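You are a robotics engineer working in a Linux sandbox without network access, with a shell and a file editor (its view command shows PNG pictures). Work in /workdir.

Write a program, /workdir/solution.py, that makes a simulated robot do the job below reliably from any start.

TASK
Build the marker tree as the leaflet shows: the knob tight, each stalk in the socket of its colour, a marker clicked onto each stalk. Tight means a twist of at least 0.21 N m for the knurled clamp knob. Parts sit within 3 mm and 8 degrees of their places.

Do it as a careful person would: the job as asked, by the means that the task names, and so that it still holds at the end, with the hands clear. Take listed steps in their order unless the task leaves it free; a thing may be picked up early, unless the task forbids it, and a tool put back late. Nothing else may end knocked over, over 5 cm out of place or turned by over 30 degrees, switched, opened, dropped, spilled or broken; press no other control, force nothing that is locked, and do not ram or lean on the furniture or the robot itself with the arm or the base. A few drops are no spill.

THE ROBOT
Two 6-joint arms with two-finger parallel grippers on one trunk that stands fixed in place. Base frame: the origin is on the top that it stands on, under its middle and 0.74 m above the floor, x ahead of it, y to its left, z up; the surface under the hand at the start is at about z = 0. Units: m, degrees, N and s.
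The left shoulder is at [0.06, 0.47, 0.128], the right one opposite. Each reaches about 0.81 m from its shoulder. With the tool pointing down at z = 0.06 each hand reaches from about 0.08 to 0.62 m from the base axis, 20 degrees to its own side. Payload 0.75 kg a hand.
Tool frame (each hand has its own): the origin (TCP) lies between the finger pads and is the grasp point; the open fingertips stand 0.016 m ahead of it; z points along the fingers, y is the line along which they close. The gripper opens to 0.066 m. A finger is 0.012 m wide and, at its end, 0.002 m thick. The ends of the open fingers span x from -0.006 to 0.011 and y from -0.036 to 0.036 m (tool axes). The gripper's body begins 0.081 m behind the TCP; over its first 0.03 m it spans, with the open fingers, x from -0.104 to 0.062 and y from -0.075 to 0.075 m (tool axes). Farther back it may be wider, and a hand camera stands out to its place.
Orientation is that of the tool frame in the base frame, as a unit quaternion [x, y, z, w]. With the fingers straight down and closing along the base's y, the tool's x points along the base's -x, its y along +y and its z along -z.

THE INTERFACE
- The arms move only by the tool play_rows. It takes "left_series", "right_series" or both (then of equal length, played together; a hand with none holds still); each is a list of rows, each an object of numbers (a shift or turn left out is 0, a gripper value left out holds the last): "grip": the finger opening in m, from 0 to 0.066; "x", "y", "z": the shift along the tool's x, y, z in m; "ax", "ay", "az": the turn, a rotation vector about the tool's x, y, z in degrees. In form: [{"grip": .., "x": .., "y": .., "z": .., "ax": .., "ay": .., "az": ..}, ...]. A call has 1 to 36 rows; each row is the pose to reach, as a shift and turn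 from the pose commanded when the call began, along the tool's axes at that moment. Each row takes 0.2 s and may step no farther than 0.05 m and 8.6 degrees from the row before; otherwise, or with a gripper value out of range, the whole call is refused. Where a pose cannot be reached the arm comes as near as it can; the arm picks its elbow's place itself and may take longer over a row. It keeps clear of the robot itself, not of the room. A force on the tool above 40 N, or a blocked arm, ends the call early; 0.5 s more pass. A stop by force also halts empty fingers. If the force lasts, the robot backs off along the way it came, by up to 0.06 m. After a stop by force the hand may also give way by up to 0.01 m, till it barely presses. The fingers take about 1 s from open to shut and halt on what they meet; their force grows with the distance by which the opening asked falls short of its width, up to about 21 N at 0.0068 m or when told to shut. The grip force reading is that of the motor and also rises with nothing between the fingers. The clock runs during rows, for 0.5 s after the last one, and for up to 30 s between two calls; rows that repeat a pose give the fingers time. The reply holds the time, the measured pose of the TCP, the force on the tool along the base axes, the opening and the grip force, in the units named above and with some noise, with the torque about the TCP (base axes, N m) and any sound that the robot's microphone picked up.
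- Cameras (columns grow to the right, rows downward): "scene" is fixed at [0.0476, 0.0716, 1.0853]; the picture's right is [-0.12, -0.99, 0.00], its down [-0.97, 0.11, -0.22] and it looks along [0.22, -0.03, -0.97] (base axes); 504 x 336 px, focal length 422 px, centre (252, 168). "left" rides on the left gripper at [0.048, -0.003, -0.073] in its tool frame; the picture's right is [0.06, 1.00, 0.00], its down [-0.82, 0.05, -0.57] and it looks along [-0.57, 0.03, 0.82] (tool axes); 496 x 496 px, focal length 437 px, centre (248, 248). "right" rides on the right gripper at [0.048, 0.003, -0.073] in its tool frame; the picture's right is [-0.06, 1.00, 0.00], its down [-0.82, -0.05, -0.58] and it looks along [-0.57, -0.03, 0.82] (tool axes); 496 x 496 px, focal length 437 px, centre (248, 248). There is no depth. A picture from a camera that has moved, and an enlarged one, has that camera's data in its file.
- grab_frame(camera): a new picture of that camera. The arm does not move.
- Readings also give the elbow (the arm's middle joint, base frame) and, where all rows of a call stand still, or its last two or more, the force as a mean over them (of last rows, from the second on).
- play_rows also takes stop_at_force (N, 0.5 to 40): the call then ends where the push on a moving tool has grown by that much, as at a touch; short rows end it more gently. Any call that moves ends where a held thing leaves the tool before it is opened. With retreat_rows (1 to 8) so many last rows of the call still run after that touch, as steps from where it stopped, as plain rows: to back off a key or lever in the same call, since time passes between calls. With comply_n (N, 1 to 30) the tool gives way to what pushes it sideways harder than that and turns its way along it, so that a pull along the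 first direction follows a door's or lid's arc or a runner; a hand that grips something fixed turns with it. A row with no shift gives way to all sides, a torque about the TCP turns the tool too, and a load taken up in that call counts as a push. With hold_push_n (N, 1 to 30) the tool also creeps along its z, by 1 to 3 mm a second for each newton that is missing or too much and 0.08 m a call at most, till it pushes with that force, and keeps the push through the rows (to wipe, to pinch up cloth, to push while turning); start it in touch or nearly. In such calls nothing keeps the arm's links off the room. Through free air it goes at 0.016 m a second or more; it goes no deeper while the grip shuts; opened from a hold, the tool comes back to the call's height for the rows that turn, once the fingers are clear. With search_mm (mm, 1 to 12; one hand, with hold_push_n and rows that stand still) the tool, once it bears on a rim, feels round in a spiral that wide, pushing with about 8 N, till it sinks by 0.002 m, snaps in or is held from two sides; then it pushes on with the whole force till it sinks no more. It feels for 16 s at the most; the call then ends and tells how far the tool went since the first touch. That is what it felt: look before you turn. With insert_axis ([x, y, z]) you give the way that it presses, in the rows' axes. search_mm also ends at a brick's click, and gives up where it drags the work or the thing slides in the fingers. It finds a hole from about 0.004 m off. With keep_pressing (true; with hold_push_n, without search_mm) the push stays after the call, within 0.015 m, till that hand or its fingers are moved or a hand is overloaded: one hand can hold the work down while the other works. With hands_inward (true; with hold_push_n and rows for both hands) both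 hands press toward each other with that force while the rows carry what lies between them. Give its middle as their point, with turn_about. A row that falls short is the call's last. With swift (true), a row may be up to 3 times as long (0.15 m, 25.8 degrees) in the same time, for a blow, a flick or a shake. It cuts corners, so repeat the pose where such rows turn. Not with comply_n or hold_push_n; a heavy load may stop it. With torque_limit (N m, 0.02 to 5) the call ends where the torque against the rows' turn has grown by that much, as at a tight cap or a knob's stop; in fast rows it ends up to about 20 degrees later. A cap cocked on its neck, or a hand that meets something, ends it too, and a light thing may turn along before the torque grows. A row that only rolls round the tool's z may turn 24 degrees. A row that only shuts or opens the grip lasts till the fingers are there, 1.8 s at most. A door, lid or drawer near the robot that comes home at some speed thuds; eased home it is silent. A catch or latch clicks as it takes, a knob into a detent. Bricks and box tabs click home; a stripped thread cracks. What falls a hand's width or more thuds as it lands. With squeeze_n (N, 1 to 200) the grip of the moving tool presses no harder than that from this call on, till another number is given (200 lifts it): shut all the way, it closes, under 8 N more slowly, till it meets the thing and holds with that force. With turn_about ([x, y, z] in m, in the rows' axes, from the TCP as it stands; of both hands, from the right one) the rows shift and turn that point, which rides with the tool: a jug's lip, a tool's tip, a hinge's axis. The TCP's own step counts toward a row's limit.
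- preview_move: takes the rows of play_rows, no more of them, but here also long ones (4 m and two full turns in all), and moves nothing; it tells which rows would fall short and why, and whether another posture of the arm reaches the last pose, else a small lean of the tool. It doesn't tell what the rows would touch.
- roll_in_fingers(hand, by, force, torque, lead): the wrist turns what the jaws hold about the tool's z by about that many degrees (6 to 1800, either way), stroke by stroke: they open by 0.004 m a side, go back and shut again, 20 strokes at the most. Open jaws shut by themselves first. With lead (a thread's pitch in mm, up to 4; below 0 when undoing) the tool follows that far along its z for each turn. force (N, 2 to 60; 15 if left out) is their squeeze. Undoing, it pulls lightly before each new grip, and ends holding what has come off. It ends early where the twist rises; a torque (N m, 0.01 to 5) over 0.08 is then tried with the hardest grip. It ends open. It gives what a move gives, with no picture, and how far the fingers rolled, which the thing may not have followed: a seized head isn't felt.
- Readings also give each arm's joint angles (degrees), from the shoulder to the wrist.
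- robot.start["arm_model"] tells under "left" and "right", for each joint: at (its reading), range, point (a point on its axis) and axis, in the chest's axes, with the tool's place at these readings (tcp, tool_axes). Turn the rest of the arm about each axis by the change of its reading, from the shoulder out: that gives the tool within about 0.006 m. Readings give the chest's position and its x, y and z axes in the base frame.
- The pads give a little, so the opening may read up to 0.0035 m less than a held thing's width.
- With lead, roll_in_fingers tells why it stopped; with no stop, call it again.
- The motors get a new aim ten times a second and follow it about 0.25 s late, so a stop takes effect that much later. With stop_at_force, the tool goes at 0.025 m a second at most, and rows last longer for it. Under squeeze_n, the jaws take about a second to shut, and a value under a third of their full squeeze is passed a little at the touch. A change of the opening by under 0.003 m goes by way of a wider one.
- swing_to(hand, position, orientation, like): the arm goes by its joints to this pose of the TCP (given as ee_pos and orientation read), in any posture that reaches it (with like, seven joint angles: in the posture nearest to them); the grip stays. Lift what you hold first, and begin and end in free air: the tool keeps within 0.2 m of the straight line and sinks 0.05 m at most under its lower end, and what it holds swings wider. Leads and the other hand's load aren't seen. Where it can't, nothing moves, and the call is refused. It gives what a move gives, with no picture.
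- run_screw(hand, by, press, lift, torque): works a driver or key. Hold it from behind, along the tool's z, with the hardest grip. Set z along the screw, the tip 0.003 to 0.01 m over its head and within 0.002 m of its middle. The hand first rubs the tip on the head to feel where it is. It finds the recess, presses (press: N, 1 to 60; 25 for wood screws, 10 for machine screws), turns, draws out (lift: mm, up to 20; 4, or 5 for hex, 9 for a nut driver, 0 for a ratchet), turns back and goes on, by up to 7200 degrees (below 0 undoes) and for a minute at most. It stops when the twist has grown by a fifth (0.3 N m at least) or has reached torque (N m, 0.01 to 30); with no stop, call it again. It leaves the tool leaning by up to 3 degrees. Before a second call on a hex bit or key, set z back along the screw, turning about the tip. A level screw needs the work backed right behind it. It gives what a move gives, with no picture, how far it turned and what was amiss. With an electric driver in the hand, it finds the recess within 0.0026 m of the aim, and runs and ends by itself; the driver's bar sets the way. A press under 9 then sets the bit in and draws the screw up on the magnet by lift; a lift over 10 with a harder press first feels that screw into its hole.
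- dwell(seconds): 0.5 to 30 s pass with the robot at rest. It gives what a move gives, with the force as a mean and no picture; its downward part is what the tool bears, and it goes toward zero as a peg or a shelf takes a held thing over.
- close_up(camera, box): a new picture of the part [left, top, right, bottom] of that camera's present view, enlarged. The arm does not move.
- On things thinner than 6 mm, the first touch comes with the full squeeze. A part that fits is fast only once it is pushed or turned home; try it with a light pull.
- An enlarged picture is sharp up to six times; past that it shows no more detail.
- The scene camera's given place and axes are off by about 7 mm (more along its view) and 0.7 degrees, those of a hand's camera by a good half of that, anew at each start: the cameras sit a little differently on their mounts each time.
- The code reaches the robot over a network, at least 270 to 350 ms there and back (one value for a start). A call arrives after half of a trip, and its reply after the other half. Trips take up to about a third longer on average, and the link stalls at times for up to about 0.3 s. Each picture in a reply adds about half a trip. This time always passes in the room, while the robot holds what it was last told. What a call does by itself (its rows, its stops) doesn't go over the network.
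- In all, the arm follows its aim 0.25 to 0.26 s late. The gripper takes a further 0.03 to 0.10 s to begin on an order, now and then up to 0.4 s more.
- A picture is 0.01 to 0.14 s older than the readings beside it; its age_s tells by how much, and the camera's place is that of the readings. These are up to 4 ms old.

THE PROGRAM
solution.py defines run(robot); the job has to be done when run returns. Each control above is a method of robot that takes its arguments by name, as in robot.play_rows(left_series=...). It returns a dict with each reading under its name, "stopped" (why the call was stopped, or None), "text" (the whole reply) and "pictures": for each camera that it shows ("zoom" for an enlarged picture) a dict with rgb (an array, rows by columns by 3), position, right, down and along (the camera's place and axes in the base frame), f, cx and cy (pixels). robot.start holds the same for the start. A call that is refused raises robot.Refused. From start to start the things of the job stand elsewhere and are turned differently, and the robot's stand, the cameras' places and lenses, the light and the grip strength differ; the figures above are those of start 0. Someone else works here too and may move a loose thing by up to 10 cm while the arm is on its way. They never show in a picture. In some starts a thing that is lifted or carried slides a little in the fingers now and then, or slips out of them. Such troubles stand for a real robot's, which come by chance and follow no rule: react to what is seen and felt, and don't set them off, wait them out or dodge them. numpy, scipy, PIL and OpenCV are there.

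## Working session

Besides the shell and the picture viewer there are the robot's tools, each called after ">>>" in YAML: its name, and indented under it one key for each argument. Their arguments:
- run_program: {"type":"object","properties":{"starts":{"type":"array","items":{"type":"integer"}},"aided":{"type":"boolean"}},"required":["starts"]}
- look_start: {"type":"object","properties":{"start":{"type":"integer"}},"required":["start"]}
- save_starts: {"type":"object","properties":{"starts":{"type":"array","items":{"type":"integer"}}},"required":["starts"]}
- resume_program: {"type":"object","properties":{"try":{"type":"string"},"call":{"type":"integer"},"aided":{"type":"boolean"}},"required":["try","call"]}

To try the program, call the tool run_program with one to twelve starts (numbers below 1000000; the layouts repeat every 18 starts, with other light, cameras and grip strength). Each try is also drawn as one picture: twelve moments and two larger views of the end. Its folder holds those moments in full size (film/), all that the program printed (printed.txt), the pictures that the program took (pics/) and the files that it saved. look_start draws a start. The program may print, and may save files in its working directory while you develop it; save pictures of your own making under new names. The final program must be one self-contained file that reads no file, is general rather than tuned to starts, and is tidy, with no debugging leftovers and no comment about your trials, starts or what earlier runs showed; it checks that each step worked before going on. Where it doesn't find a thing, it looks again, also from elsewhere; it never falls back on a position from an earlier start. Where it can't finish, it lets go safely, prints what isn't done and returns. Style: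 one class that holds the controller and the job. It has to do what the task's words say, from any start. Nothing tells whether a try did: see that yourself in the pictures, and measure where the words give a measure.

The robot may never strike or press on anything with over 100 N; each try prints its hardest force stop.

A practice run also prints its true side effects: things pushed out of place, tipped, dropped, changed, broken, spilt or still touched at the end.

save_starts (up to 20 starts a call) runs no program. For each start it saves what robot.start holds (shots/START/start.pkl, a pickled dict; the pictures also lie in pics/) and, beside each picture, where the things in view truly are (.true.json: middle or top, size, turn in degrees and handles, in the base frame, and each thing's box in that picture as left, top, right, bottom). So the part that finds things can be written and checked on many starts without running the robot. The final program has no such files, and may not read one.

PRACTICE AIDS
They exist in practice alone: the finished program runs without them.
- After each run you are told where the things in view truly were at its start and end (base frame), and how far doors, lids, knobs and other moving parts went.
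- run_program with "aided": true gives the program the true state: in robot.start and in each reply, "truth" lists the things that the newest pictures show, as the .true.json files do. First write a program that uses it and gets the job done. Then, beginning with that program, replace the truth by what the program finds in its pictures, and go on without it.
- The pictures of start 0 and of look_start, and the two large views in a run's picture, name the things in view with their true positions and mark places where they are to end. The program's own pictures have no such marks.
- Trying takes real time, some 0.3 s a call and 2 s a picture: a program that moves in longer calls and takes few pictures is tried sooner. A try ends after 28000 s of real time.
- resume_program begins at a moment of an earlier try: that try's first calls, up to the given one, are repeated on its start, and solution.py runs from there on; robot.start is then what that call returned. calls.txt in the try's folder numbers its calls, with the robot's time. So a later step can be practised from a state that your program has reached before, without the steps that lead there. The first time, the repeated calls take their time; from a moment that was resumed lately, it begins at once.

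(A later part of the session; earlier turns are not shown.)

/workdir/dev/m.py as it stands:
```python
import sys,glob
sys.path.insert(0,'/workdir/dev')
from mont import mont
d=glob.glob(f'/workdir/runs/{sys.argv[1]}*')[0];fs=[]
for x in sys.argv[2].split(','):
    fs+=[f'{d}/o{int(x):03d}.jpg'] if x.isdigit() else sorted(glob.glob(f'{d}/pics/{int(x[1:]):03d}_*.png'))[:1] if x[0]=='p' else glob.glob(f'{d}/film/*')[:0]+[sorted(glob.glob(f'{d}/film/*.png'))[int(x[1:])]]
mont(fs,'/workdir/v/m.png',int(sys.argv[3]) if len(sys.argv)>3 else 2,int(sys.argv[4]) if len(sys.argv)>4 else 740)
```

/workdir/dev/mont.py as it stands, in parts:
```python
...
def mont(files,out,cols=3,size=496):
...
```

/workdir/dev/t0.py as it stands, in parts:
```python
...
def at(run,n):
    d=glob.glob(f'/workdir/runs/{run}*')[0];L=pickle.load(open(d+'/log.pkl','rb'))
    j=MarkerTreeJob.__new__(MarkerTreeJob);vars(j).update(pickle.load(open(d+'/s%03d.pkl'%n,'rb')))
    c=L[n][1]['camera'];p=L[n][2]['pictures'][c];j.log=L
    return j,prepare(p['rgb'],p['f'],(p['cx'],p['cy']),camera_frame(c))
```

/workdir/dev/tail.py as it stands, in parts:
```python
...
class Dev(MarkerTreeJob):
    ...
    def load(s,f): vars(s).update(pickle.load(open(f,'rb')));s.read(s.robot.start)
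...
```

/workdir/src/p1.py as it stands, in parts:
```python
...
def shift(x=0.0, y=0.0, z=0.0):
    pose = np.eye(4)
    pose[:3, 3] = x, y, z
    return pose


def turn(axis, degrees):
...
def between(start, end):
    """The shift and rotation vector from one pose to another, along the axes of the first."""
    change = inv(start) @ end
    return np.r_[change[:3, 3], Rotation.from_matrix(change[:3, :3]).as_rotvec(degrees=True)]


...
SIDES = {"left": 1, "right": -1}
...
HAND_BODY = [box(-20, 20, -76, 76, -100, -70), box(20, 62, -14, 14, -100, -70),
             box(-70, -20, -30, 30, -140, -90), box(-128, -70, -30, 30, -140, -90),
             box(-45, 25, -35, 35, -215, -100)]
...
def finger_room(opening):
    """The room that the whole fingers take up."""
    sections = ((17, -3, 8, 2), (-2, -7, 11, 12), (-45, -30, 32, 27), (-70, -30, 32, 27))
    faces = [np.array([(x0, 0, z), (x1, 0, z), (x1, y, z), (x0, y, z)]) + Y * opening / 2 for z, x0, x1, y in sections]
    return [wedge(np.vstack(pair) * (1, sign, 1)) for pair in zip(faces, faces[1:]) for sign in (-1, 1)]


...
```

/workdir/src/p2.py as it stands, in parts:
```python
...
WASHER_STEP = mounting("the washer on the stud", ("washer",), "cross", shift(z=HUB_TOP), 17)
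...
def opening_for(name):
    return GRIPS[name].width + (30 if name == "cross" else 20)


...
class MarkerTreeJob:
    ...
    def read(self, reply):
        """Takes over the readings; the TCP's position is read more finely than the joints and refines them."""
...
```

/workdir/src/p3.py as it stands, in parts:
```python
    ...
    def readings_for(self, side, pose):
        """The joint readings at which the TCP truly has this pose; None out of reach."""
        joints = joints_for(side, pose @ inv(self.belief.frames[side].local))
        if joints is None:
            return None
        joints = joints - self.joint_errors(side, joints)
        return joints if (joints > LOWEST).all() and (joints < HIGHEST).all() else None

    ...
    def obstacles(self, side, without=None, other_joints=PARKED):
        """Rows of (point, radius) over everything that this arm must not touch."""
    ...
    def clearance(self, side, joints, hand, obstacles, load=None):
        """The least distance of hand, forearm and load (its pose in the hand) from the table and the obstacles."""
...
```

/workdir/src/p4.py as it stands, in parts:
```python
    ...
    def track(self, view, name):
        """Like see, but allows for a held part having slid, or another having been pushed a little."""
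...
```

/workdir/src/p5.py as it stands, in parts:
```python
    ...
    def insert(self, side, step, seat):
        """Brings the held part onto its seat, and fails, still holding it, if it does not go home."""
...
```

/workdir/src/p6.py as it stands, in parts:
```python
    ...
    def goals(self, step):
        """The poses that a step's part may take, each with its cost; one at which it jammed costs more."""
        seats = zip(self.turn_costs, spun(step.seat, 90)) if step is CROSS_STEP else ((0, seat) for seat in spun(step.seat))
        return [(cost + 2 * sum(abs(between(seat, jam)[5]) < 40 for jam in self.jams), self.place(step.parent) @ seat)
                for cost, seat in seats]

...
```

View /workdir/v/m.png

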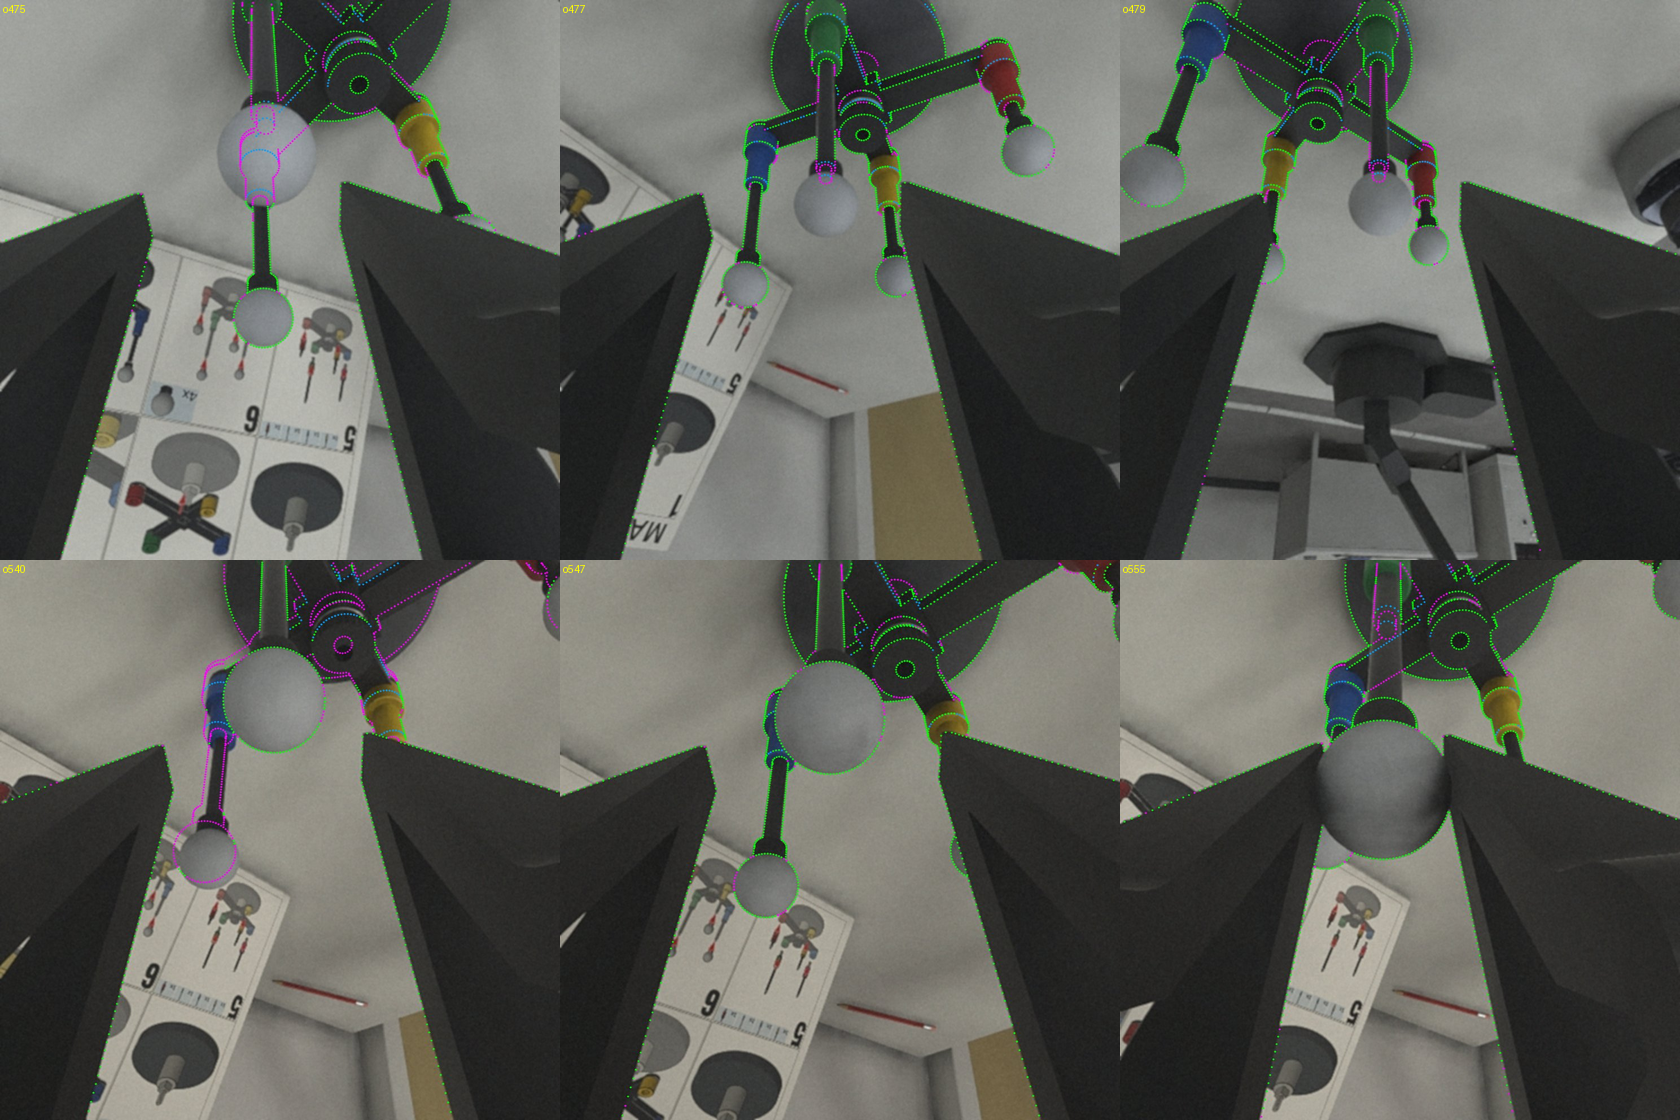

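```bash
cd /workdir; cat > dev/tru.py <<'P'
import sys,pickle,glob,numpy as np
np.set_printoptions(precision=0,suppress=True)
d=glob.glob(f'/workdir/runs/{sys.argv[1]}*')[0];L=pickle.load(open(d+'/log.pkl','rb'))
last={}
for i,(c,kw,r) in enumerate(L):
    for t in r.get('truth') or []:
        n=t['name']
        if len(sys.argv)>2 and not any(k in n for k in sys.argv[2:]): continue
        p=np.array(t['centre'])*1000;key=n
        o=last.setdefault(n,[])
        if not any(np.linalg.norm(p-q)<3 for q in o):
            o.append(p)
            if p[2]<(30 if 'foot' not in n else 99) : print(i,n,p,'yaw',t['yaw'],'tilt',t['tilt'])
P
python3 dev/tru.py 020_start2/ 2>&1 | head -50; sed -n '/^\[507 /,/^\[540 /p' runs/020_start21/dev.txt | grep -E "find|move" | cut -c1-70 | head -20
```

```text
Traceback (most recent call last):
  File "/workdir/dev/tru.py", line 3, in <module>
    d=glob.glob(f'/workdir/runs/{sys.argv[1]}*')[0];L=pickle.load(open(d+'/log.pkl','rb'))
                                                                  ~~~~^^^^^^^^^^^^^^^^^^^
NotADirectoryError: [Errno 20] Not a directory: '/workdir/runs/020_start2/o210.jpg/log.pkl'
[508 t1027 r1178] move r 1 q [ 51.3 -12.6 107.9  -4.3  84.2 -12.1] err
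[509 t1027 r1182]   find r third marker False
[510 t1035 r1187] move r 1 q [-30. -28. 105.   0. 100.   0.] err [-0.2
[520 t1035 r1200]   find s third marker False
[521 t1048 r1206] move l 1 q [63.2 -3.4 95.1  2.  89.1  6.4] err [-0.1
[522 t1048 r1211]   find l third marker False
[523 t1056 r1216] move l 1 q [ 44.8 -34.6 121.8   2.   93.1   8.1] err
[524 t1056 r1220]   find l third marker False
[525 t1063 r1224] move l 1 q [ 82.5 -20.3 111.7   2.3  89.1 -14.3] err
[526 t1063 r1229]   find l third marker False
[527 t1072 r1234] move l 3 q [46.4 18.  66.8  2.  95.9  9.7] err [-0.0
[528 t1072 r1238]   find l third marker False
[529 t1079 r1242] move l 1 q [ 20.9  -8.3 100.3   2.1  88.7   4.2] err
[530 t1079 r1247]   find l third marker False
[531 t1087 r1252] move l 1 q [108.8 -34.1 121.4   2.2  93.6  -7.9] err
[532 t1087 r1256]   find l third marker False
[533 t1096 r1261] move l 1 q [ 2.9 14.1 72.5  2.2 94.   6.2] err [ 0.0
[534 t1096 r1264]   find l third marker False
[535 t1103 r1268] move l 1 q [-30. -28. 105.   0. 100.   0.] err [-0.0
[536 t1108 r1271] move r 1 q [65.4 -4.3 95.8 -4.4 87.7  2.1] err [ 0.1
```

```bash
cd /workdir; sed -i "s#{sys.argv\[1\]}\*')\[0\]#{sys.argv[1]}')[0]#" dev/tru.py; sed -i "s#{sys.argv\[1\]}\*')\[0\]#{sys.argv[1]}')[0]#" dev/m.py; sed -i "s#/runs/{run}\*')\[0\]#/runs/{run}')[0]#" dev/t0.py; python3 dev/tru.py 020_start2 2>&1 | head -40; python3 - <<'P'
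import sys
sys.path.insert(0,'/workdir/dev')
from mont import mont
r='/workdir/runs/020_start'
mont([r+'21/o458.jpg',r+'21/o509.jpg',r+'21/o520.jpg',r+'2/o502.jpg',r+'2/o506.jpg',r+'2/o491.jpg'][:5],'/workdir/v/m.png',3,600)
P
```

```text
0 marker foot [221. -33.  38.] yaw -91.0 tilt 0
0 marker cross [182. 232.  11.] yaw 34.0 tilt 0
0 thick washer [373. 285.   5.] yaw 5.0 tilt 0
0 knurled clamp knob [436. 103.   8.] yaw 33.0 tilt 0
0 reflecting marker [ 224. -126.   16.] yaw 90.0 tilt 0
0 reflecting marker [332. -11.  16.] yaw 33.0 tilt 0
0 reflecting marker [ 384. -410.   16.] yaw -37.0 tilt 0
0 reflecting marker [ 460. -106.   16.] yaw 50.0 tilt 0
0 marker rack [ 239. -269.   10.] yaw -105.0 tilt 0
0 pencil [645. 475.   4.] yaw -78.0 tilt 0
81 thick washer [319. 258.  20.] yaw -9.0 tilt 0
83 thick washer [319. 257.  13.] yaw -9.0 tilt 0
86 thick washer [318. 258.   5.] yaw -9.0 tilt 1
108 thick washer [259. 158.  18.] yaw -24.0 tilt 0
110 thick washer [258. 159.  14.] yaw -24.0 tilt 0
111 thick washer [257. 160.   9.] yaw -24.0 tilt 1
113 thick washer [260. 158.  10.] yaw -24.0 tilt 1
116 thick washer [259. 159.   5.] yaw -24.0 tilt 2
144 thick washer [260. 156.   5.] yaw -24.0 tilt 0
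229 marker foot [215. -44.  38.] yaw -66.0 tilt 0
230 marker foot [198. -31.  38.] yaw -89.0 tilt 0
232 marker foot [197. -27.  38.] yaw -91.0 tilt 0
314 reflecting marker [123. -92.  11.] yaw 79.0 tilt 73
464 masking tape [ 635. -730.   13.] yaw -90.0 tilt 0
```

View /workdir/v/m.png

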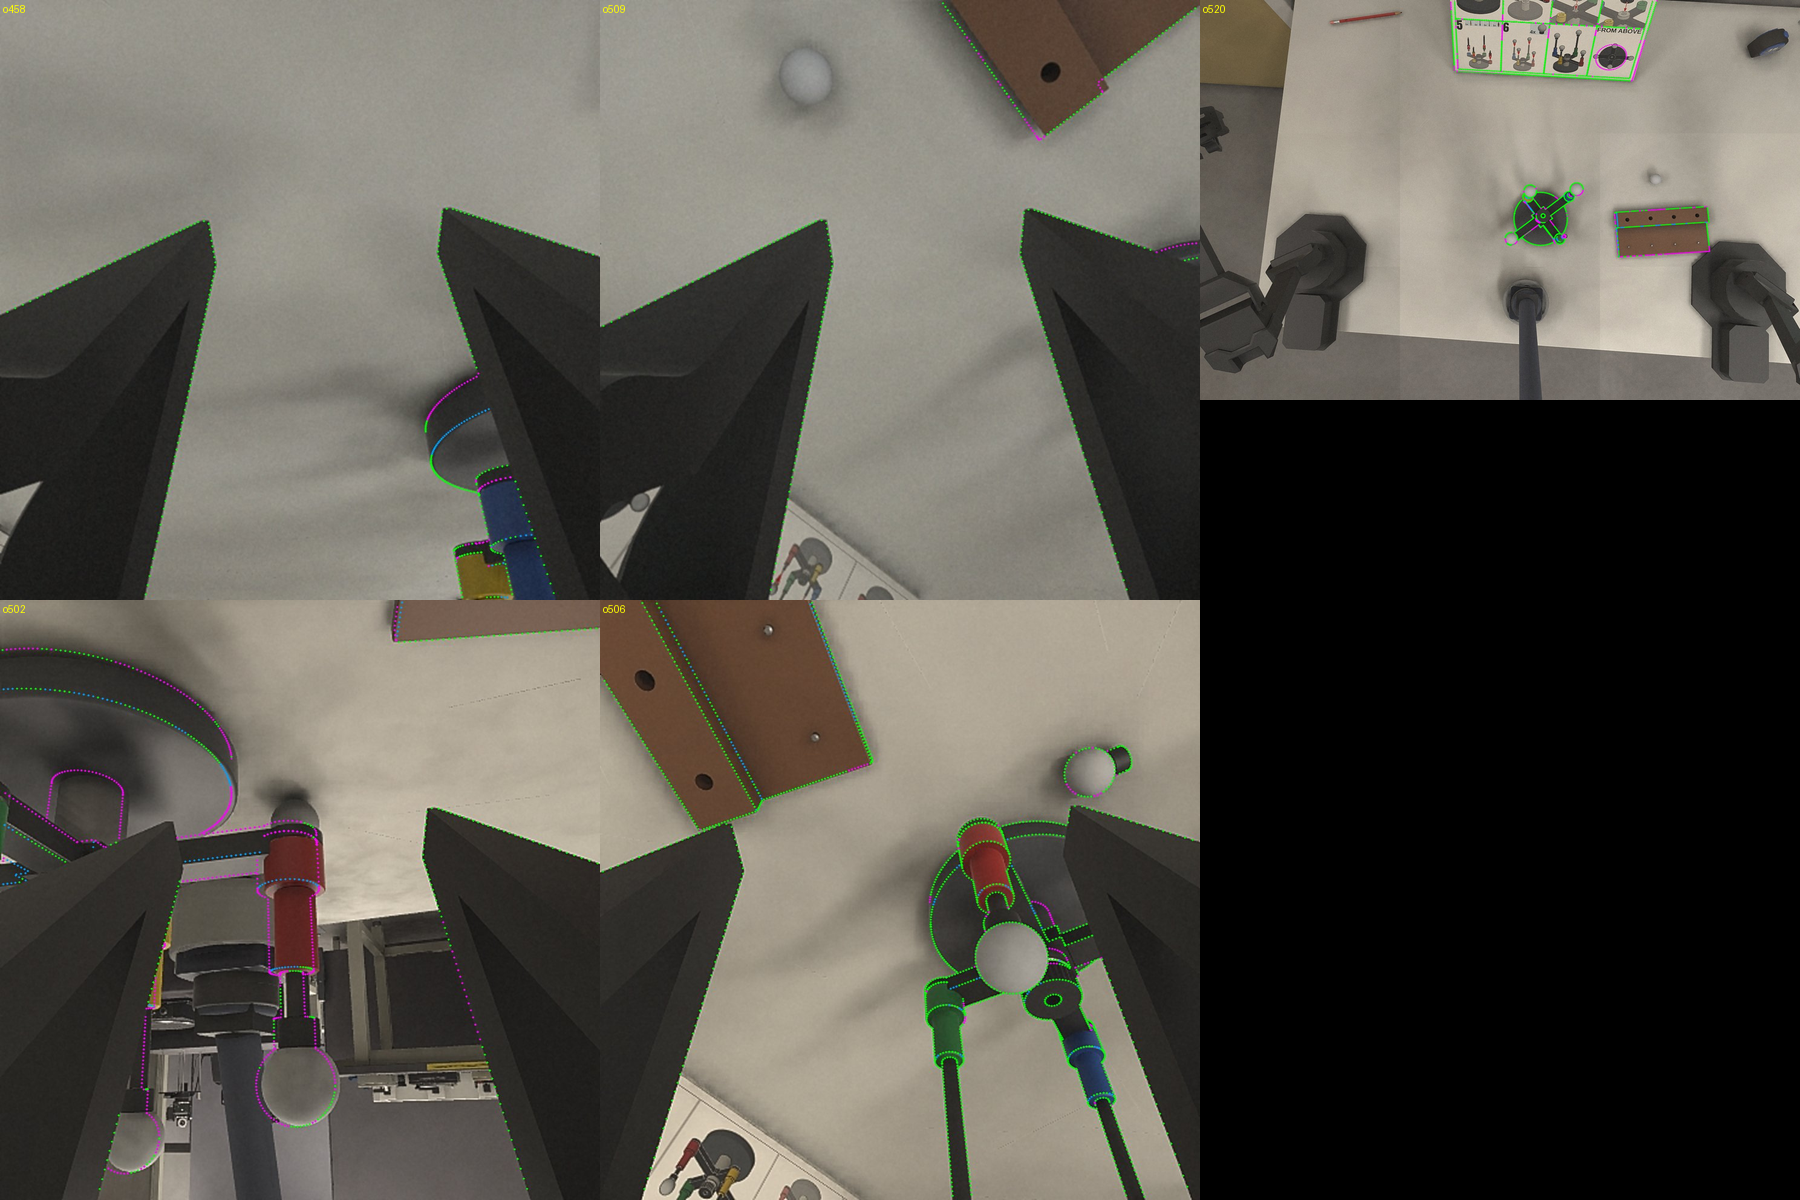

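```bash
cd /workdir; sed -n '/^\[219 /,/^\[237 /p' runs/020_start2/dev.txt | cut -c1-200 | grep -vE "see . (rack|second|third|first|fourth|red|yellow|blue|green)" ; python3 - <<'P'
import pickle,numpy as np
np.set_printoptions(precision=1,suppress=True)
L=pickle.load(open('/workdir/runs/020_start2/log.pkl','rb'))
for i in range(224,237):
    c,kw,r=L[i]
    print(i,c,len(kw.get('left_series',[])),r['t'],r.get('left_force'),r.get('left_ft_torque'),[(t['name'][-5:],(np.array(t['centre'])*1000).round().tolist(),t['yaw'],t['tilt']) for t in r.get('truth') or [] if any(k in t['name'] for k in('foot','knob'))])
P
```

```text
[219 t453 r551] move l 3 q [ 71.8  36.3  52.4   2.8  90.4 -14.9] err [ 0.34  0.19 -0.33 -0.07 -0.17  0.09] [-2.2 -2.5  0. ]
[220 t453 r553]   see l knob True sup 0.89 chi 0 [ 0.   0.1  0.1  0.  -0.1  0. ] [220.8 -34.5 123. ]
[220 t453 r553]   see l cross True sup 0.80 chi 3 [-0.4 -0.  -1.   0.   0.  -0. ] [223.7 -32.   50.2]
[220 t453 r554]   see l cross True sup 0.80 chi 2 [-0.4 -0.  -1.   0.  -0.  -0. ] [223.7 -31.6  50.2]
[220 t453 r554]   see l foot True sup 0.98 chi 0 [ 0.  -0.1 -0.1 -0.  -0.   0. ] [223.7 -31.5   0.8]
[220 t453 r554]   see l washer False sup 0.52 chi 0 [ 0. -0.  0. -0.  0. -0.] [223.9 -31.8  60.5]
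[221 t458 r558] move l 4 q [ 71.7  36.5  58.4   2.8  84.3 -15. ] err [ 0.04  0.06  0.92  0.01 -0.7  -0.04] [-0.7  1.1 -5.3]
[222 t458 r560]   see l knob True sup 0.96 chi 0 [ 0.  -0.   0.  -0.  -0.1  0. ] [222.6 -30.2  85.6]
[222 t458 r561]   see l cross True sup 0.77 chi 1 [ 0.1  0.3 -0.2 -0.  -0.   0. ] [223.8 -31.9  50.2]
[222 t458 r561]   see l cross True sup 0.78 chi 0 [ 0.1  0.3 -0.2 -0.  -0.   0. ] [224.  -32.   50.2]
[222 t458 r561]   see l foot True sup 1.00 chi 1 [-0.1 -0.1 -0.  -0.   0.  -0. ] [223.7 -31.5   0.8]
[222 t458 r561]   see l washer False sup 0.56 chi 1 [ 0.  0.  0. -0. -0.  0.] [223.9 -31.8  60.4]
[223 t461 r566] steer [ 1.3 -1.8 -4.7 -0.4 -0.1  0.1] -> [ 0.9 -1.5 -0.8 -0.6 -0.1  0.2]
[224 t463 r567] steer [ 0.9 -1.5 -2.6 -0.6 -0.1  0.2] -> [-1.   1.6 -2.3  0.2  0.4  0.2]
[225 t463 r569]   see l knob True sup 0.92 chi 0 [ 0.   0.   0.  -0.  -0.1  0. ] [224.9 -33.5  81.7]
[225 t463 r569]   see l cross True sup 0.80 chi 1 [ 0.1  0.1  0.1 -0.  -0.   0. ] [223.8 -31.9  50.2]
[225 t463 r570]   see l cross True sup 0.80 chi 0 [ 0.1  0.1  0.   0.  -0.   0. ] [223.9 -32.   50.2]
[225 t463 r570]   see l foot True sup 0.98 chi 1 [ 0.   0.   0.1  0.  -0.  -0. ] [223.7 -31.5   0.8]
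[225 t463 r570]   see l washer False sup 0.53 chi 1 [0. 0. 0. 0. 0. 0.] [223.9 -31.8  60.4]
[226 t466 r573] steer [-1.2  1.6 -2.4  0.2  0.4  0.2] -> [-0.4  0.5  1.4 -0.   0.3  0.2]
[226 t466 r573] LINED [ 0.4 -0.5  8.6  0.  -0.3 -0.2] open 28.9
[227 t467 r576] advance -5.0 [-0.6 -0.6 -1.7] [1.4, -3.0, 7.1]
[228 t469 r578] advance -4.874176283736162 [ 0.1 -0.1 -0. ] [1.1, -3.4, 11.3]
[228 t469 r578] LOWERED [-0.1 -1.3  6.8 -0.4 -0.3 -0.2] open 28.2 [1.1, -3.4, 11.3]
[229 t472 r585] roll (-170, 12) True q6 153.6 twist -0.58 open 27.9 [219.9 -29.5  89.8]
[230 t481 r600] play_rows stopped in row 20 (left hand): the torque grew by the amount asked; the commanded pose is now the measured one stopped in row 20 (left hand): the torque grew by the amount as
[231 t482 r602] roll (300, 12) False q6 -58.2 twist -0.04 open 26.9 [191.1 -37.9  89.1]
[232 t484 r605] advance 10.0 [-1.   4.3  0.5] [-3.5, 11.7, -16.8]
[235 t489 r610] move l 5 q [ 74.5  36.9  53.2   4.5  91.5 -58.1] err [ 0.16 -0.25  0.27  0.02  0.23  0.19] [-2.   1.3  0.9]
[236 t489 r612]   see l cross False sup 0.06 chi 12 [-0.  0.  0.  0.  0. -0.] [223.8 -31.9  50.1]
[236 t489 r612]   see l cross True sup 0.75 chi 25 [ -6.8 -26.    0.2  -0.   -0.   -3.1] [198.2 -24.9  50.1]
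[236 t489 r612]   see l knob True sup 0.85 chi 5 [ 0.7  0.4  6.8  1.3 -1.1  0. ] [198.7 -24.4  75.7]
[236 t489 r612] SEAT knob [ 0.6  0.4  6.5  1.3 -1.1 -0. ]
[236 t489 r612] STEP tighten
[236 t489 r612] MARK 236
[236 t489 r612] PLAN knob left 2.1 tilt 0 [198.7 -24.4  75.7]
[237 t496 r616] move l 1 q [ 75.2  35.4  44.1   0.9 100.7  30.3] err [-0.17 -0.29  0.08  0.   -0.03 -0.25] [1.4 0.8 2.2]
224 play_rows 2 462.7 [-0.3, -1.2, 1.6] [0.07, 0.06, 0.04] [(' foot', [221.0, -33.0, 38.0], -91.0, 0), (' knob', [222.0, -35.0, 89.0], 32.0, 1)]Traceback (most recent call last):
  File "<stdin>", line 6, in <module>
KeyError: 't'
```

```bash
cd /workdir/runs; for d in 016_start0 017_start0 018_start0 019_start0 020_start18 020_start19 020_start21; do echo == $d; grep -m1 -B3 -A5 -E "roll \(-[0-9]+, 12\)" $d/dev.txt | cut -c1-150; done; python3 - <<'P'
import pickle,numpy as np
np.set_printoptions(precision=1,suppress=True)
L=pickle.load(open('/workdir/runs/020_start2/log.pkl','rb'))
for i in range(226,237):
    c,kw,r=L[i]
    print(i,c,len(kw.get('left_series',[])),r.get('t'),r.get('left_force'),r.get('left_ft_torque'),r.get('heard'),[(t['name'][-5:],(np.array(t['centre'])*1000).round().tolist(),t['yaw'],t['tilt']) for t in r.get('truth') or [] if any(k in t['name'] for k in('foot','knob'))])
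P
```

```text
== 016_start0
== 017_start0
== 018_start0
== 019_start0
== 020_start18
== 020_start19
== 020_start21
[226 t458 r537] advance -5.0 [-0.3  0.3 -1.8] [1.0, 5.5, 9.1]
[227 t459 r539] advance -4.474517034426441 [ 0.  0. -0.] [-0.6, 3.1, 12.6]
[227 t459 r540] LOWERED [ 0.1  0.   6.4  0.5 -0.2 -0. ] open 28.5 [-0.6, 3.1, 12.6]
[228 t462 r543] roll (-60, 12) True q6 -67.7 twist -0.18 open 27.0 [184.5  -9.5  94.9]
[229 t467 r551] play_rows stopped in row 14 (right hand): the torque grew by the amount asked; the commanded pose is now the measured one stopped in r
[230 t468 r552] roll (220, 12) False q6 82.6 twist -0.01 open 0.0 [213.5 -24.   92.2]
[231 t470 r554] advance 10.0 [-0.5 -2.1  8.4] [-0.3, -0.8, -4.0]
[234 t475 r558] move r 5 q [73.2 22.4 75.  -5.1 81.3 82.5] err [-0.19 -0.22  0.29  0.18 -0.11 -0.05] [ 0.6 -1.2  0.2]
[235 t475 r560]   see r cross True sup 0.90 chi 17 [ 1.4  5.5 -0.1  0.1  0.   6.3] [189.8 -19.2  50.5]
226 play_rows 2 465.8 [-0.8, -4.3, 1.1] [0.02, -0.1, 0.01] None [(' foot', [221.0, -33.0, 38.0], -91.0, 0), (' knob', [222.0, -32.0, 85.0], 39.0, 0)]
227 play_rows 3 467.3 [1.4, -3.0, 7.1] [0.22, 0.17, -0.08] None [(' foot', [221.0, -33.0, 38.0], -91.0, 0), (' knob', [221.0, -33.0, 83.0], 39.0, 0)]
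228 play_rows 2 468.6 [1.1, -3.4, 11.3] [0.29, 0.09, -0.08] None [(' foot', [221.0, -33.0, 38.0], -91.0, 0), (' knob', [221.0, -33.0, 83.0], 39.0, 0)]
229 play_rows 15 472.5 [-1.1, 4.9, 9.8] [0.09, 0.19, -0.58] None [(' foot', [215.0, -44.0, 38.0], -66.0, 0), (' knob', [215.0, -44.0, 83.0], 66.0, 0)]
230 play_rows 26 480.8 [0.7, 1.7, -1.4] [-0.02, -0.07, -0.11] None [(' foot', [198.0, -31.0, 38.0], -89.0, 0), (' knob', [198.0, -31.0, 83.0], -144.0, 0)]
231 swing_to 0 481.9 [0.8, -2.9, -2.0] [-0.1, -0.01, -0.04] None [(' foot', [198.0, -31.0, 38.0], -89.0, 0), (' knob', [198.0, -31.0, 83.0], -144.0, 0)]
232 play_rows 5 483.8 [-3.5, 11.7, -16.8] [-0.39, 0.07, -0.02] None [(' foot', [197.0, -27.0, 38.0], -91.0, 0), (' knob', [198.0, -27.0, 83.0], -144.0, 0)]
233 swing_to 0 484.8 [1.2, -5.1, -0.8] [-0.08, -0.06, 0.0] None [(' foot', [197.0, -26.0, 38.0], -91.0, 0), (' knob', [197.0, -26.0, 83.0], -143.0, 0)]
234 play_rows 2 486.4 [-1.0, 3.0, -1.6] [-0.11, 0.04, -0.01] None [(' foot', [197.0, -26.0, 38.0], -91.0, 0), (' knob', [197.0, -26.0, 83.0], -143.0, 0)]
235 play_rows 10 489.3 [-1.1, 6.5, -3.0] [-0.12, 0.03, 0.0] None [(' foot', [197.0, -26.0, 38.0], -91.0, 0), (' knob', [197.0, -26.0, 83.0], -143.0, 0)]
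236 grab_frame 0 None None None None [(' foot', [197.0, -26.0, 38.0], -91.0, 0), (' knob', [197.0, -26.0, 83.0], -143.0, 0)]
```

```bash
cd /workdir/runs; for d in 020_start18 020_start19; do echo == $d; sed -n '/STEP the knob on the stud/,/STEP the red/p' $d/dev.txt | grep -E "roll \(|advance|LOWERED|LINED|GRASP" | cut -c1-110 | tail -n +3 | head -42; done; python3 - <<'P'
import pickle,numpy as np
for run,a,b,side in (('020_start21',224,236,'right'),):
  L=pickle.load(open(f'/workdir/runs/{run}/log.pkl','rb'))
  for i in range(a,b):
    c,kw,r=L[i]
    print(i,c,r.get(side+'_force'),r.get(side+'_ft_torque'),r.get(side+'_gripper_width'),[(t['name'][-5:],(np.array(t['centre'])*1000).round().tolist(),t['yaw'],t['tilt']) for t in r.get('truth') or [] if any(k in t['name'] for k in('foot','knob'))])
P
```

```text
== 020_start18
[160 t356 r425] advance -5.0 [ 0.4  0.3 -1.8] [3.4, -8.0, 9.0]
[161 t357 r427] advance -5.0 [-0.   0.1 -0.1] [0.7, -6.0, 11.6]
[161 t357 r427] LOWERED [-0.4  0.4  7.  -0.3  0.6 -0.9] open 28.0 [0.7, -6.0, 11.6]
[176 t394 r465] GRASP open 28.6 [-0.4 -0.1  0.4  0.1 -0.3 -0.1]
[178 t398 r469] roll (-170,) True q6 -144.6 twist -0.08 open 41.7 [244.  -58.4  92.8]
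[180 t401 r473] advance -1.0069444444444444 [-0.  -0.   0.1] [-0.1, 1.5, 3.2]
[181 t410 r487] roll (np.int64(290), 12) True q6 144.7 twist 0.07 open 28.0 [245.  -59.1  91.7]
[183 t416 r492] roll (-290,) True q6 -144.6 twist -0.05 open 42.0 [244.  -59.2  91.2]
[185 t418 r496] advance -1.0069444444444444 [0. 0. 0.] [0.0, 1.4, 2.1]
[186 t426 r508] roll (np.int64(290), 12) True q6 144.5 twist 0.09 open 28.8 [245.5 -60.4  90.2]
[188 t432 r513] roll (-290,) True q6 -144.4 twist -0.09 open 41.7 [244.2 -59.   90.1]
[190 t434 r516] advance -1.0069444444444444 [0. 0. 0.] [0.0, 1.1, 2.4]
[191 t442 r528] roll (np.int64(290), 12) True q6 144.5 twist 0.09 open 28.3 [245.4 -59.8  89.1]
[193 t447 r533] roll (-290,) True q6 -144.6 twist -0.06 open 41.4 [244.2 -59.1  89.1]
[195 t450 r536] advance -1.0069444444444444 [0. 0. 0.] [0.6, 0.7, 2.9]
[196 t458 r550] roll (np.int64(290), 12) True q6 144.8 twist 0.11 open 28.0 [245.3 -60.3  87.7]
[198 t464 r556] roll (-290,) True q6 -144.7 twist -0.06 open 42.0 [243.1 -58.7  87.5]
[200 t466 r561] advance -1.0069444444444444 [0. 0. 0.] [2.5, 3.8, 4.0]
[201 t475 r581] roll (np.int64(290), 12) True q6 144.7 twist 0.11 open 28.8 [245.7 -60.7  86.5]
[203 t480 r586] roll (-290,) True q6 -144.6 twist -0.07 open 41.7 [243.7 -58.6  86.4]
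[205 t482 r591] advance -1.0069444444444444 [ 0.1 -0.  -0.1] [1.9, 0.9, 0.5]
[206 t490 r610] roll (np.int64(290), 12) True q6 144.4 twist 0.11 open 28.0 [245.7 -60.1  85.2]
[208 t496 r614] roll (-290,) True q6 -144.8 twist -0.01 open 40.9 [243.4 -59.6  85.2]
[210 t498 r617] advance -1.0069444444444444 [0. 0. 0.] [-0.7, -3.0, 1.6]
[212 t503 r623] roll (np.int64(290), 12) False q6 -58.2 twist -0.01 open 28.6 [245.4 -58.2  84.9]
[214 t507 r626] roll (-90,) True q6 -147.9 twist -0.05 open 41.4 [245.  -58.7  85.3]
[216 t510 r630] roll (4, 2.1, 2) True q6 -144.9 twist 0.37 open 28.3 [246.  -59.8  85.2]
[217 t512 r632] roll (4, 2.1, 2) True q6 -141.3 twist 0.40 open 28.3 [246.1 -59.8  85.2]
[218 t513 r634] roll (4, 2.1, 2) True q6 -137.2 twist 0.45 open 28.3 [246.3 -59.7  85.2]
[219 t515 r636] roll (4, 2.1, 2) True q6 -132.9 twist 0.42 open 28.6 [247.1 -59.6  85.2]
== 020_start19
[156 t357 r423] advance -4.013453473023105 [ 0.8 -1.  -3.2] [-0.5, -0.8, 3.8]
[157 t359 r424] advance -3.5 [ 0.2 -0.8  0.1] [0.4, 0.2, 7.7]
[158 t360 r425] advance -3.5 [ 0.5 -1.2 -0.2] [0.2, -0.5, 10.2]
[158 t360 r425] LOWERED [ 2.3 -3.   2.7 -0.9 -0.4 -0.3] open 28.9 [0.2, -0.5, 10.2]
[170 t380 r443] GRASP open 28.9 [-0.7  0.3 -1.8 -0.3 -0.1  0.6]
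[180 t399 r470] LINED [ 0.6  0.5 10.2 -0.3  0.6  0. ] open 28.9
[181 t401 r472] advance -5.0 [-0.5 -0.3 -3.8] [0.1, -0.8, 5.9]
[182 t402 r474] advance -4.329810306116968 [-0.1  0.  -0.1] [0.6, -2.3, 11.6]
[183 t403 r475] advance -4.261363785973927 [-0.  -0.  -0.1] [0.5, -1.0, 14.6]
[183 t403 r475] LOWERED [-0.   0.1  6.2 -0.8  0.5  0.1] open 28.9 [0.5, -1.0, 14.6]
[197 t435 r510] GRASP open 28.7 [-1.  -0.1 -2.4 -0.3 -0.1  0.2]
[199 t440 r515] roll (-170,) True q6 145.3 twist -0.11 open 41.6 [309.3  52.2  92. ]
[201 t442 r518] advance -1.0416666666666667 [0. 0. 0.] [3.0, -2.3, 3.9]
[202 t452 r532] roll (np.int64(300), 12) True q6 -153.4 twist 0.06 open 28.1 [311.8  52.9  90.4]
[204 t458 r537] roll (-300,) True q6 145.3 twist -0.05 open 41.2 [308.5  53.2  89.3]
[206 t460 r541] advance -1.0416666666666667 [0. 0. 0.] [3.7, -2.6, 2.1]
[207 t469 r557] roll (np.int64(300), 12) True q6 -153.7 twist 0.13 open 28.1 [311.2  53.1  87.9]
[209 t475 r563] roll (-300,) True q6 145.2 twist -0.03 open 41.0 [307.9  54.   87.1]
[211 t477 r567] advance -1.0416666666666667 [ 0. -0.  0.] [-2.3, 4.4, 0.1]
[212 t486 r583] roll (np.int64(300), 12) True q6 -153.8 twist 0.13 open 28.1 [309.7  53.3  86.4]
[214 t492 r589] roll (-300,) True q6 145.1 twist -0.10 open 41.2 [307.4  52.2  86.2]
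[216 t494 r592] advance -1.0416666666666667 [0. 0. 0.] [1.8, 0.2, 0.2]
[217 t504 r609] roll (np.int64(300), 12) True q6 -153.9 twist 0.11 open 28.1 [310.6  52.3  85.2]
[219 t510 r613] roll (-300,) True q6 145.1 twist -0.05 open 41.0 [308.1  52.2  84.8]
[221 t512 r617] advance -1.0416666666666667 [-0.   0.1  0. ] [0.4, -0.5, -0.5]
[222 t521 r630] roll (np.int64(300), 12) True q6 -153.6 twist 0.11 open 28.1 [309.8  52.4  83.8]
[224 t527 r634] roll (-300,) True q6 145.4 twist -0.06 open 41.0 [307.1  53.1  83.7]
[226 t530 r637] advance -1.0416666666666667 [ 0. -0. -0.] [1.3, -0.8, -0.2]
[227 t538 r649] roll (np.int64(300), 12) True q6 -153.5 twist 0.25 open 28.1 [309.9  52.4  83.2]
[229 t543 r652] roll (-300,) True q6 145.3 twist -0.14 open 41.0 [307.7  52.9  83. ]
[231 t546 r656] advance -1.0416666666666667 [0. 0. 0.] [0.8, -0.6, 1.8]
[233 t548 r661] roll (np.int64(300), 12) False q6 133.9 twist 0.01 open 28.1 [308.8  53.3  82.9]
[235 t552 r663] roll (-20,) True q6 153.3 twist -0.09 open 42.2 [309.1  52.6  83.2]
[237 t555 r666] roll (4, 2.1, 2) True q6 150.5 twist 0.32 open 28.7 [308.9  53.1  83.2]
[238 t557 r668] roll (4, 2.1, 2) True q6 146.2 twist 0.31 open 28.9 [308.9  52.4  83.2]
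[239 t559 r670] roll (4, 2.1, 2) True q6 142.3 twist 0.30 open 28.7 [308.7  52.1  83.1]
[240 t560 r672] roll (4, 2.1, 2) True q6 138.1 twist 0.15 open 28.5 [308.7  52.7  83. ]
[241 t562 r674] roll (4, 2.1, 2) True q6 134.3 twist 0.16 open 28.3 [308.8  53.2  83. ]
[242 t564 r676] roll (4, 2.1, 2) True q6 130.3 twist 0.37 open 28.1 [308.8  53.3  83.1]
[243 t566 r678] roll (4, 2.1, 2) True q6 126.4 twist 0.47 open 28.1 [308.7  52.9  83.1]
[244 t567 r680] roll (4, 2.1, 2) True q6 123.0 twist 0.51 open 28.1 [308.6  52.7  83.2]
224 grab_frame None None None [(' foot', [192.0, -22.0, 38.0], -141.0, 0), (' knob', [192.0, -22.0, 88.0], 118.0, 0)]
225 play_rows [0.9, 2.3, 2.7] [-0.03, 0.05, -0.02] 0.0286 [(' foot', [192.0, -22.0, 38.0], -141.0, 0), (' knob', [192.0, -22.0, 85.0], 119.0, 0)]
226 play_rows [1.0, 5.5, 9.1] [-0.26, 0.23, -0.03] 0.0285 [(' foot', [192.0, -22.0, 38.0], -141.0, 0), (' knob', [192.0, -22.0, 83.0], 119.0, 0)]
227 play_rows [-0.6, 3.1, 12.6] [-0.33, 0.16, -0.05] 0.0285 [(' foot', [192.0, -22.0, 38.0], -141.0, 0), (' knob', [192.0, -22.0, 83.0], 119.0, 0)]
228 play_rows [-5.3, 0.2, 6.8] [0.04, 0.14, -0.18] 0.027 [(' foot', [192.0, -22.0, 38.0], -141.0, 0), (' knob', [192.0, -22.0, 83.0], 122.0, 0)]
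229 play_rows [3.9, 3.1, 0.8] [0.07, 0.25, -0.08] 0.004 [(' foot', [186.0, -24.0, 38.0], -135.0, 0), (' knob', [186.0, -24.0, 83.0], -24.0, 0)]
230 swing_to [2.7, 7.2, 1.0] [-0.06, 0.01, -0.01] 0.0 [(' foot', [186.0, -24.0, 38.0], -135.0, 0), (' knob', [186.0, -24.0, 83.0], -14.0, 0)]
231 play_rows [-0.3, -0.8, -4.0] [0.07, -0.05, 0.01] 0.0 [(' foot', [186.0, -24.0, 38.0], -135.0, 0), (' knob', [186.0, -24.0, 83.0], -14.0, 0)]
232 swing_to [3.1, 7.9, 0.9] [-0.11, -0.01, -0.03] 0.0 [(' foot', [186.0, -24.0, 38.0], -135.0, 0), (' knob', [186.0, -24.0, 83.0], -14.0, 0)]
233 play_rows [1.3, 7.4, 0.4] [-0.1, -0.05, 0.0] 0.015 [(' foot', [186.0, -24.0, 38.0], -135.0, 0), (' knob', [186.0, -24.0, 83.0], -14.0, 0)]
234 play_rows [-0.3, -2.7, -2.1] [0.05, -0.07, 0.04] 0.015 [(' foot', [186.0, -24.0, 38.0], -135.0, 0), (' knob', [186.0, -24.0, 83.0], -14.0, 0)]
235 grab_frame None None None [(' foot', [186.0, -24.0, 38.0], -135.0, 0), (' knob', [186.0, -24.0, 83.0], -14.0, 0)]
```

```bash
cd /workdir/runs; sed -n '/^\[161 /,/^\[167 /p' 020_start18/dev.txt | cut -c1-250; sed -n '/^\[183 /,/^\[189 /p' 020_start19/dev.txt | cut -c1-250;  cat 020_start18/printed.txt | head -5; sed -n 160,166p 020_start18/calls.txt | cut -c1-200
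```

```text
[161 t357 r427] advance -5.0 [-0.   0.1 -0.1] [0.7, -6.0, 11.6]
[161 t357 r427] LOWERED [-0.4  0.4  7.  -0.3  0.6 -0.9] open 28.0 [0.7, -6.0, 11.6]
[162 t360 r431] play_rows stopped in row 10 (left hand): the held thing left the tool; the commanded pose is now the measured one stopped in row 10 (left hand): the held thing left the tool; the commanded pose is now the measured one
[165 t366 r436] move l 5 q [ 70.8  47.5  32.8   4.2 101.   98.1] err [-0.11 -0.38  0.82 -0.02 -0.56 -0.18] [ 1.   0.6 -0.6]
[166 t366 r438]   see l cross False sup 0.07 chi 5 [ 0.  0.  0. -0. -0. -0.] [248.5 -52.6  50.8]
[166 t366 r438]   see l cross True sup 0.62 chi 6 [-0.8  4.8 -1.  -0.1  0.1  7.2] [247.8 -57.4  50.7]
[166 t366 r438]   see l knob True sup 0.91 chi 7 [-1.3 -0.   7.7  0.2 -0.6  0.3] [246.6 -57.2  77.1]
[166 t366 r438] SEAT knob [-0.9 -0.1  7.3  0.2 -0.5 -0. ]
[166 t366 r438] STEP tighten
[166 t366 r438] MARK 166
[166 t366 r439] PLAN knob right 2.1 tilt 0 [246.6 -57.2  77.1]
[167 t376 r445] move l 1 q [-30. -28. 105.   0. 100.   0.] err [-0.42 -0.17  0.02 -0.02 -0.13 -0.5 ] [-0.9  1.4  0.6]
[183 t403 r475] advance -4.261363785973927 [-0.  -0.  -0.1] [0.5, -1.0, 14.6]
[183 t403 r475] LOWERED [-0.   0.1  6.2 -0.8  0.5  0.1] open 28.9 [0.5, -1.0, 14.6]
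[184 t407 r480] play_rows stopped in row 14 (left hand): the held thing left the tool; the commanded pose is now the measured one stopped in row 14 (left hand): the held thing left the tool; the commanded pose is now the measured one
[187 t412 r484] move l 5 q [ 59.3  25.4  71.4   6.7  82.4 110.3] err [-0.09 -0.22  0.27  0.19 -0.09  0.  ] [-0.3  0.7  0.5]
[188 t412 r486]   see l cross False sup -1.00 chi 48 [ 0.  0. -0. -0. -0.  0.] [311.5  55.2  50.7]
[188 t412 r486]   see l cross True sup 0.84 chi 1 [ 0.2  0.2 -0.1 -0.1  0.1  1.6] [311.2  55.1  50.7]
[188 t412 r487]   see l knob True sup 0.94 chi 3 [ 0.1 -0.1  6.2 -0.6  0.5 -0. ] [311.4  54.9  75.9]
[188 t412 r487] SEAT knob [ 0.1 -0.1  6.2 -0.6  0.5 -0. ]
[188 t412 r487] STEP tighten
[188 t412 r487] MARK 188
[188 t412 r487] PLAN knob left 2.2 tilt 0 [311.4  54.9  75.9]
[189 t420 r492] move l 1 q [ 57.   26.8  57.7   5.1  97.1 -24.1] err [-0.22 -0.11  0.06  0.03 -0.3   0.01] [1.9 0.3 0.6]
Trouble with the cross on the foot: the cross did not go home.
Trouble with the washer on the stud: the washer has to be taken anew.
The knob holds a twist of 0.33 N m.
Trouble with the yellow stalk in its socket: the yellow stalk did not go home.
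Trouble with the green stalk in its socket: the green stalk is not where it was.
160 355.7 s play_rows
161 357.1 s play_rows
162 359.9 s play_rows
163 362.4 s play_rows
164 363.4 s swing_to
165 366.4 s play_rows
166 366.7 s grab_frame
```

```bash
cd /workdir; export OMP_NUM_THREADS=1 OPENBLAS_NUM_THREADS=1; sed -n '/^\[66 /,/^\[80 /p' runs/020_start21/dev.txt | cut -c1-150 | tail -14; cat > dev/t17.py <<'P'
exec(open('/workdir/dev/t0.py').read())
for run,n in (('020_start21',78),('020_start21',104),('020_start2',78),('020_start18',95)):
    fs=sorted(int(f[-7:-4]) for f in glob.glob(f'/workdir/runs/{run}/s*.pkl'))
    for k in [f for f in fs if f>=n-3][:4]:
        j,v=at(run,k)
        side=[s for s in SIDES if j.arms[s].held]
        if not side: continue
        side=side[0];j.confirm
        j.track(v,'washer')
        print(run,k,'washer in hand',between(np.eye(4),j.belief.frames['washer'].local@turn(Y,180)))
        hand=HAND_BODY+finger_room(opening_for('washer')-6);grip=inv(j.belief.frames['washer'].local)
        ob=j.obstacles(side);out=[]
        for c,g in j.goals(WASHER_STEP):
            q=j.readings_for(side,shift(z=4)@g@grip)
            out.append(j.clearance(side,q,hand,ob) if q is not None else -99)
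        print(np.array(out));break
P
python3 dev/t17.py
```

```text
[68 t204 r244] move r 1 q [39.8 15.2 91.3 -3.9 72.9 -8.2] err [-0.15  0.21 -0.63 -0.29  0.33 -0.59] [ 2.8 -0.4  1.7]
[70 t205 r246]   see r washer True sup 0.89 chi 24 [-2.  -3.1 -1.8 -0.2  0.1  0.1] [ 392.5 -211.6   -0.5]
[71 t208 r248] move r 1 q [39.6 19.9 99.  -4.  60.8 -8.5] err [-0.12  0.02 -0.52  0.06  0.41 -0.01] [1.7 0.4 2.2]
[72 t208 r249]   see r washer True sup 0.89 chi 7 [-0.9  0.8 -0.2 -0.1 -0.1  0. ] [ 392.5 -211.3   -0.5]
[73 t211 r250] move r 3 q [ 39.8  22.2 100.7  -4.1  56.7  -8.2] err [ 0.11 -0.3   0.15  0.18 -0.16  0.02] [-0.7  1.2  1.5]
[74 t211 r252]   see r washer True sup 0.73 chi 2 [-0.2  0.1  0.4  0.  -0.1  0. ] [ 392.5 -211.3   -0.5]
[74 t211 r252]   see r washer True sup 0.74 chi 1 [-0.2  0.1  0.4  0.  -0.1  0. ] [ 392.3 -211.1   -0.5]
[75 t213 r253] steer [ 0.8 -0.9 -5.8 -0.3  0.1 -0. ] -> [ 1.  -0.3  0.5  0.   0.1 -0.2]
[76 t215 r255] GRASP open 25.8 [-1.2 -3.1 -0.5 -0.2 -0.2  0.3]
[77 t218 r258] move r 6 q [40.4 19.9 99.4 -4.3 60.4 -7.9] err [ 0.07  0.27 -0.01 -0.18 -0.2  -0.07] [ 0.3  0.3 -1.9]
[78 t218 r259]   see r washer False sup 0.56 chi 1 [ 0.  0. -0. -0. -0.  0.] [ 389.2 -209.5   25.9]
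[78 t218 r259]   see r washer False sup 0.55 chi 0 [ 0.  0. -0. -0. -0.  0.] [ 389.2 -209.5   25.9]
[79 t224 r266] move r 1 q [46.2 39.6 62.2 -4.2 78.1 -2.2] err [ 0.09 -0.25  0.7  -0.08 -0.29 -0.39] [-1.7 -0.9 -1.2]
[80 t224 r267]   see r washer False sup 0.59 chi 1 [ 0. -0.  0.  0. -0.  0.] [ 437.9 -101.    43.6]
020_start21 78 washer in hand [ 1.2  0.1 17.7 -0.3 -0.2 45.3]
[  3.1   3.1   3.1   3.    3.1 -99.  -99.    3.1   3.1   3.1   3.1   3.1   3.1   3.1   3.1   3.    3.1   3.    3.1   3.1   3.1   3.    3.1   3.1]
020_start21 104 washer in hand [ 0.5 -0.  17.5 -0.1 -0.3 44.9]
[  3.5   3.5   3.5   3.5   3.5 -99.  -99.    3.5   3.5   3.5   3.5   3.5   3.5   3.5   3.5   3.4   3.4   3.5   3.5   3.5   3.5   3.5   3.4   3.5]
020_start2 78 washer in hand [  1.5   0.   17.6   0.1  -0.2 -29.4]
[  3.4   3.4   3.4   3.4   3.4   3.4   3.4   3.4   3.4   3.4   3.4   3.4   3.4   3.4   3.4 -99.    3.4   3.4   3.4   3.4   3.4   3.4   3.4   3.4]
020_start18 95 washer in hand [ 2.1 -0.1 17.3  0.7  1.7 45.1]
[  2.7   2.7 -99.    2.7   2.7   2.7   2.7   2.7   2.7   2.7   2.7   2.7   2.7   2.7   2.7   2.7   2.7   2.7   2.7   2.7   2.7   2.7   2.7   2.7]
```

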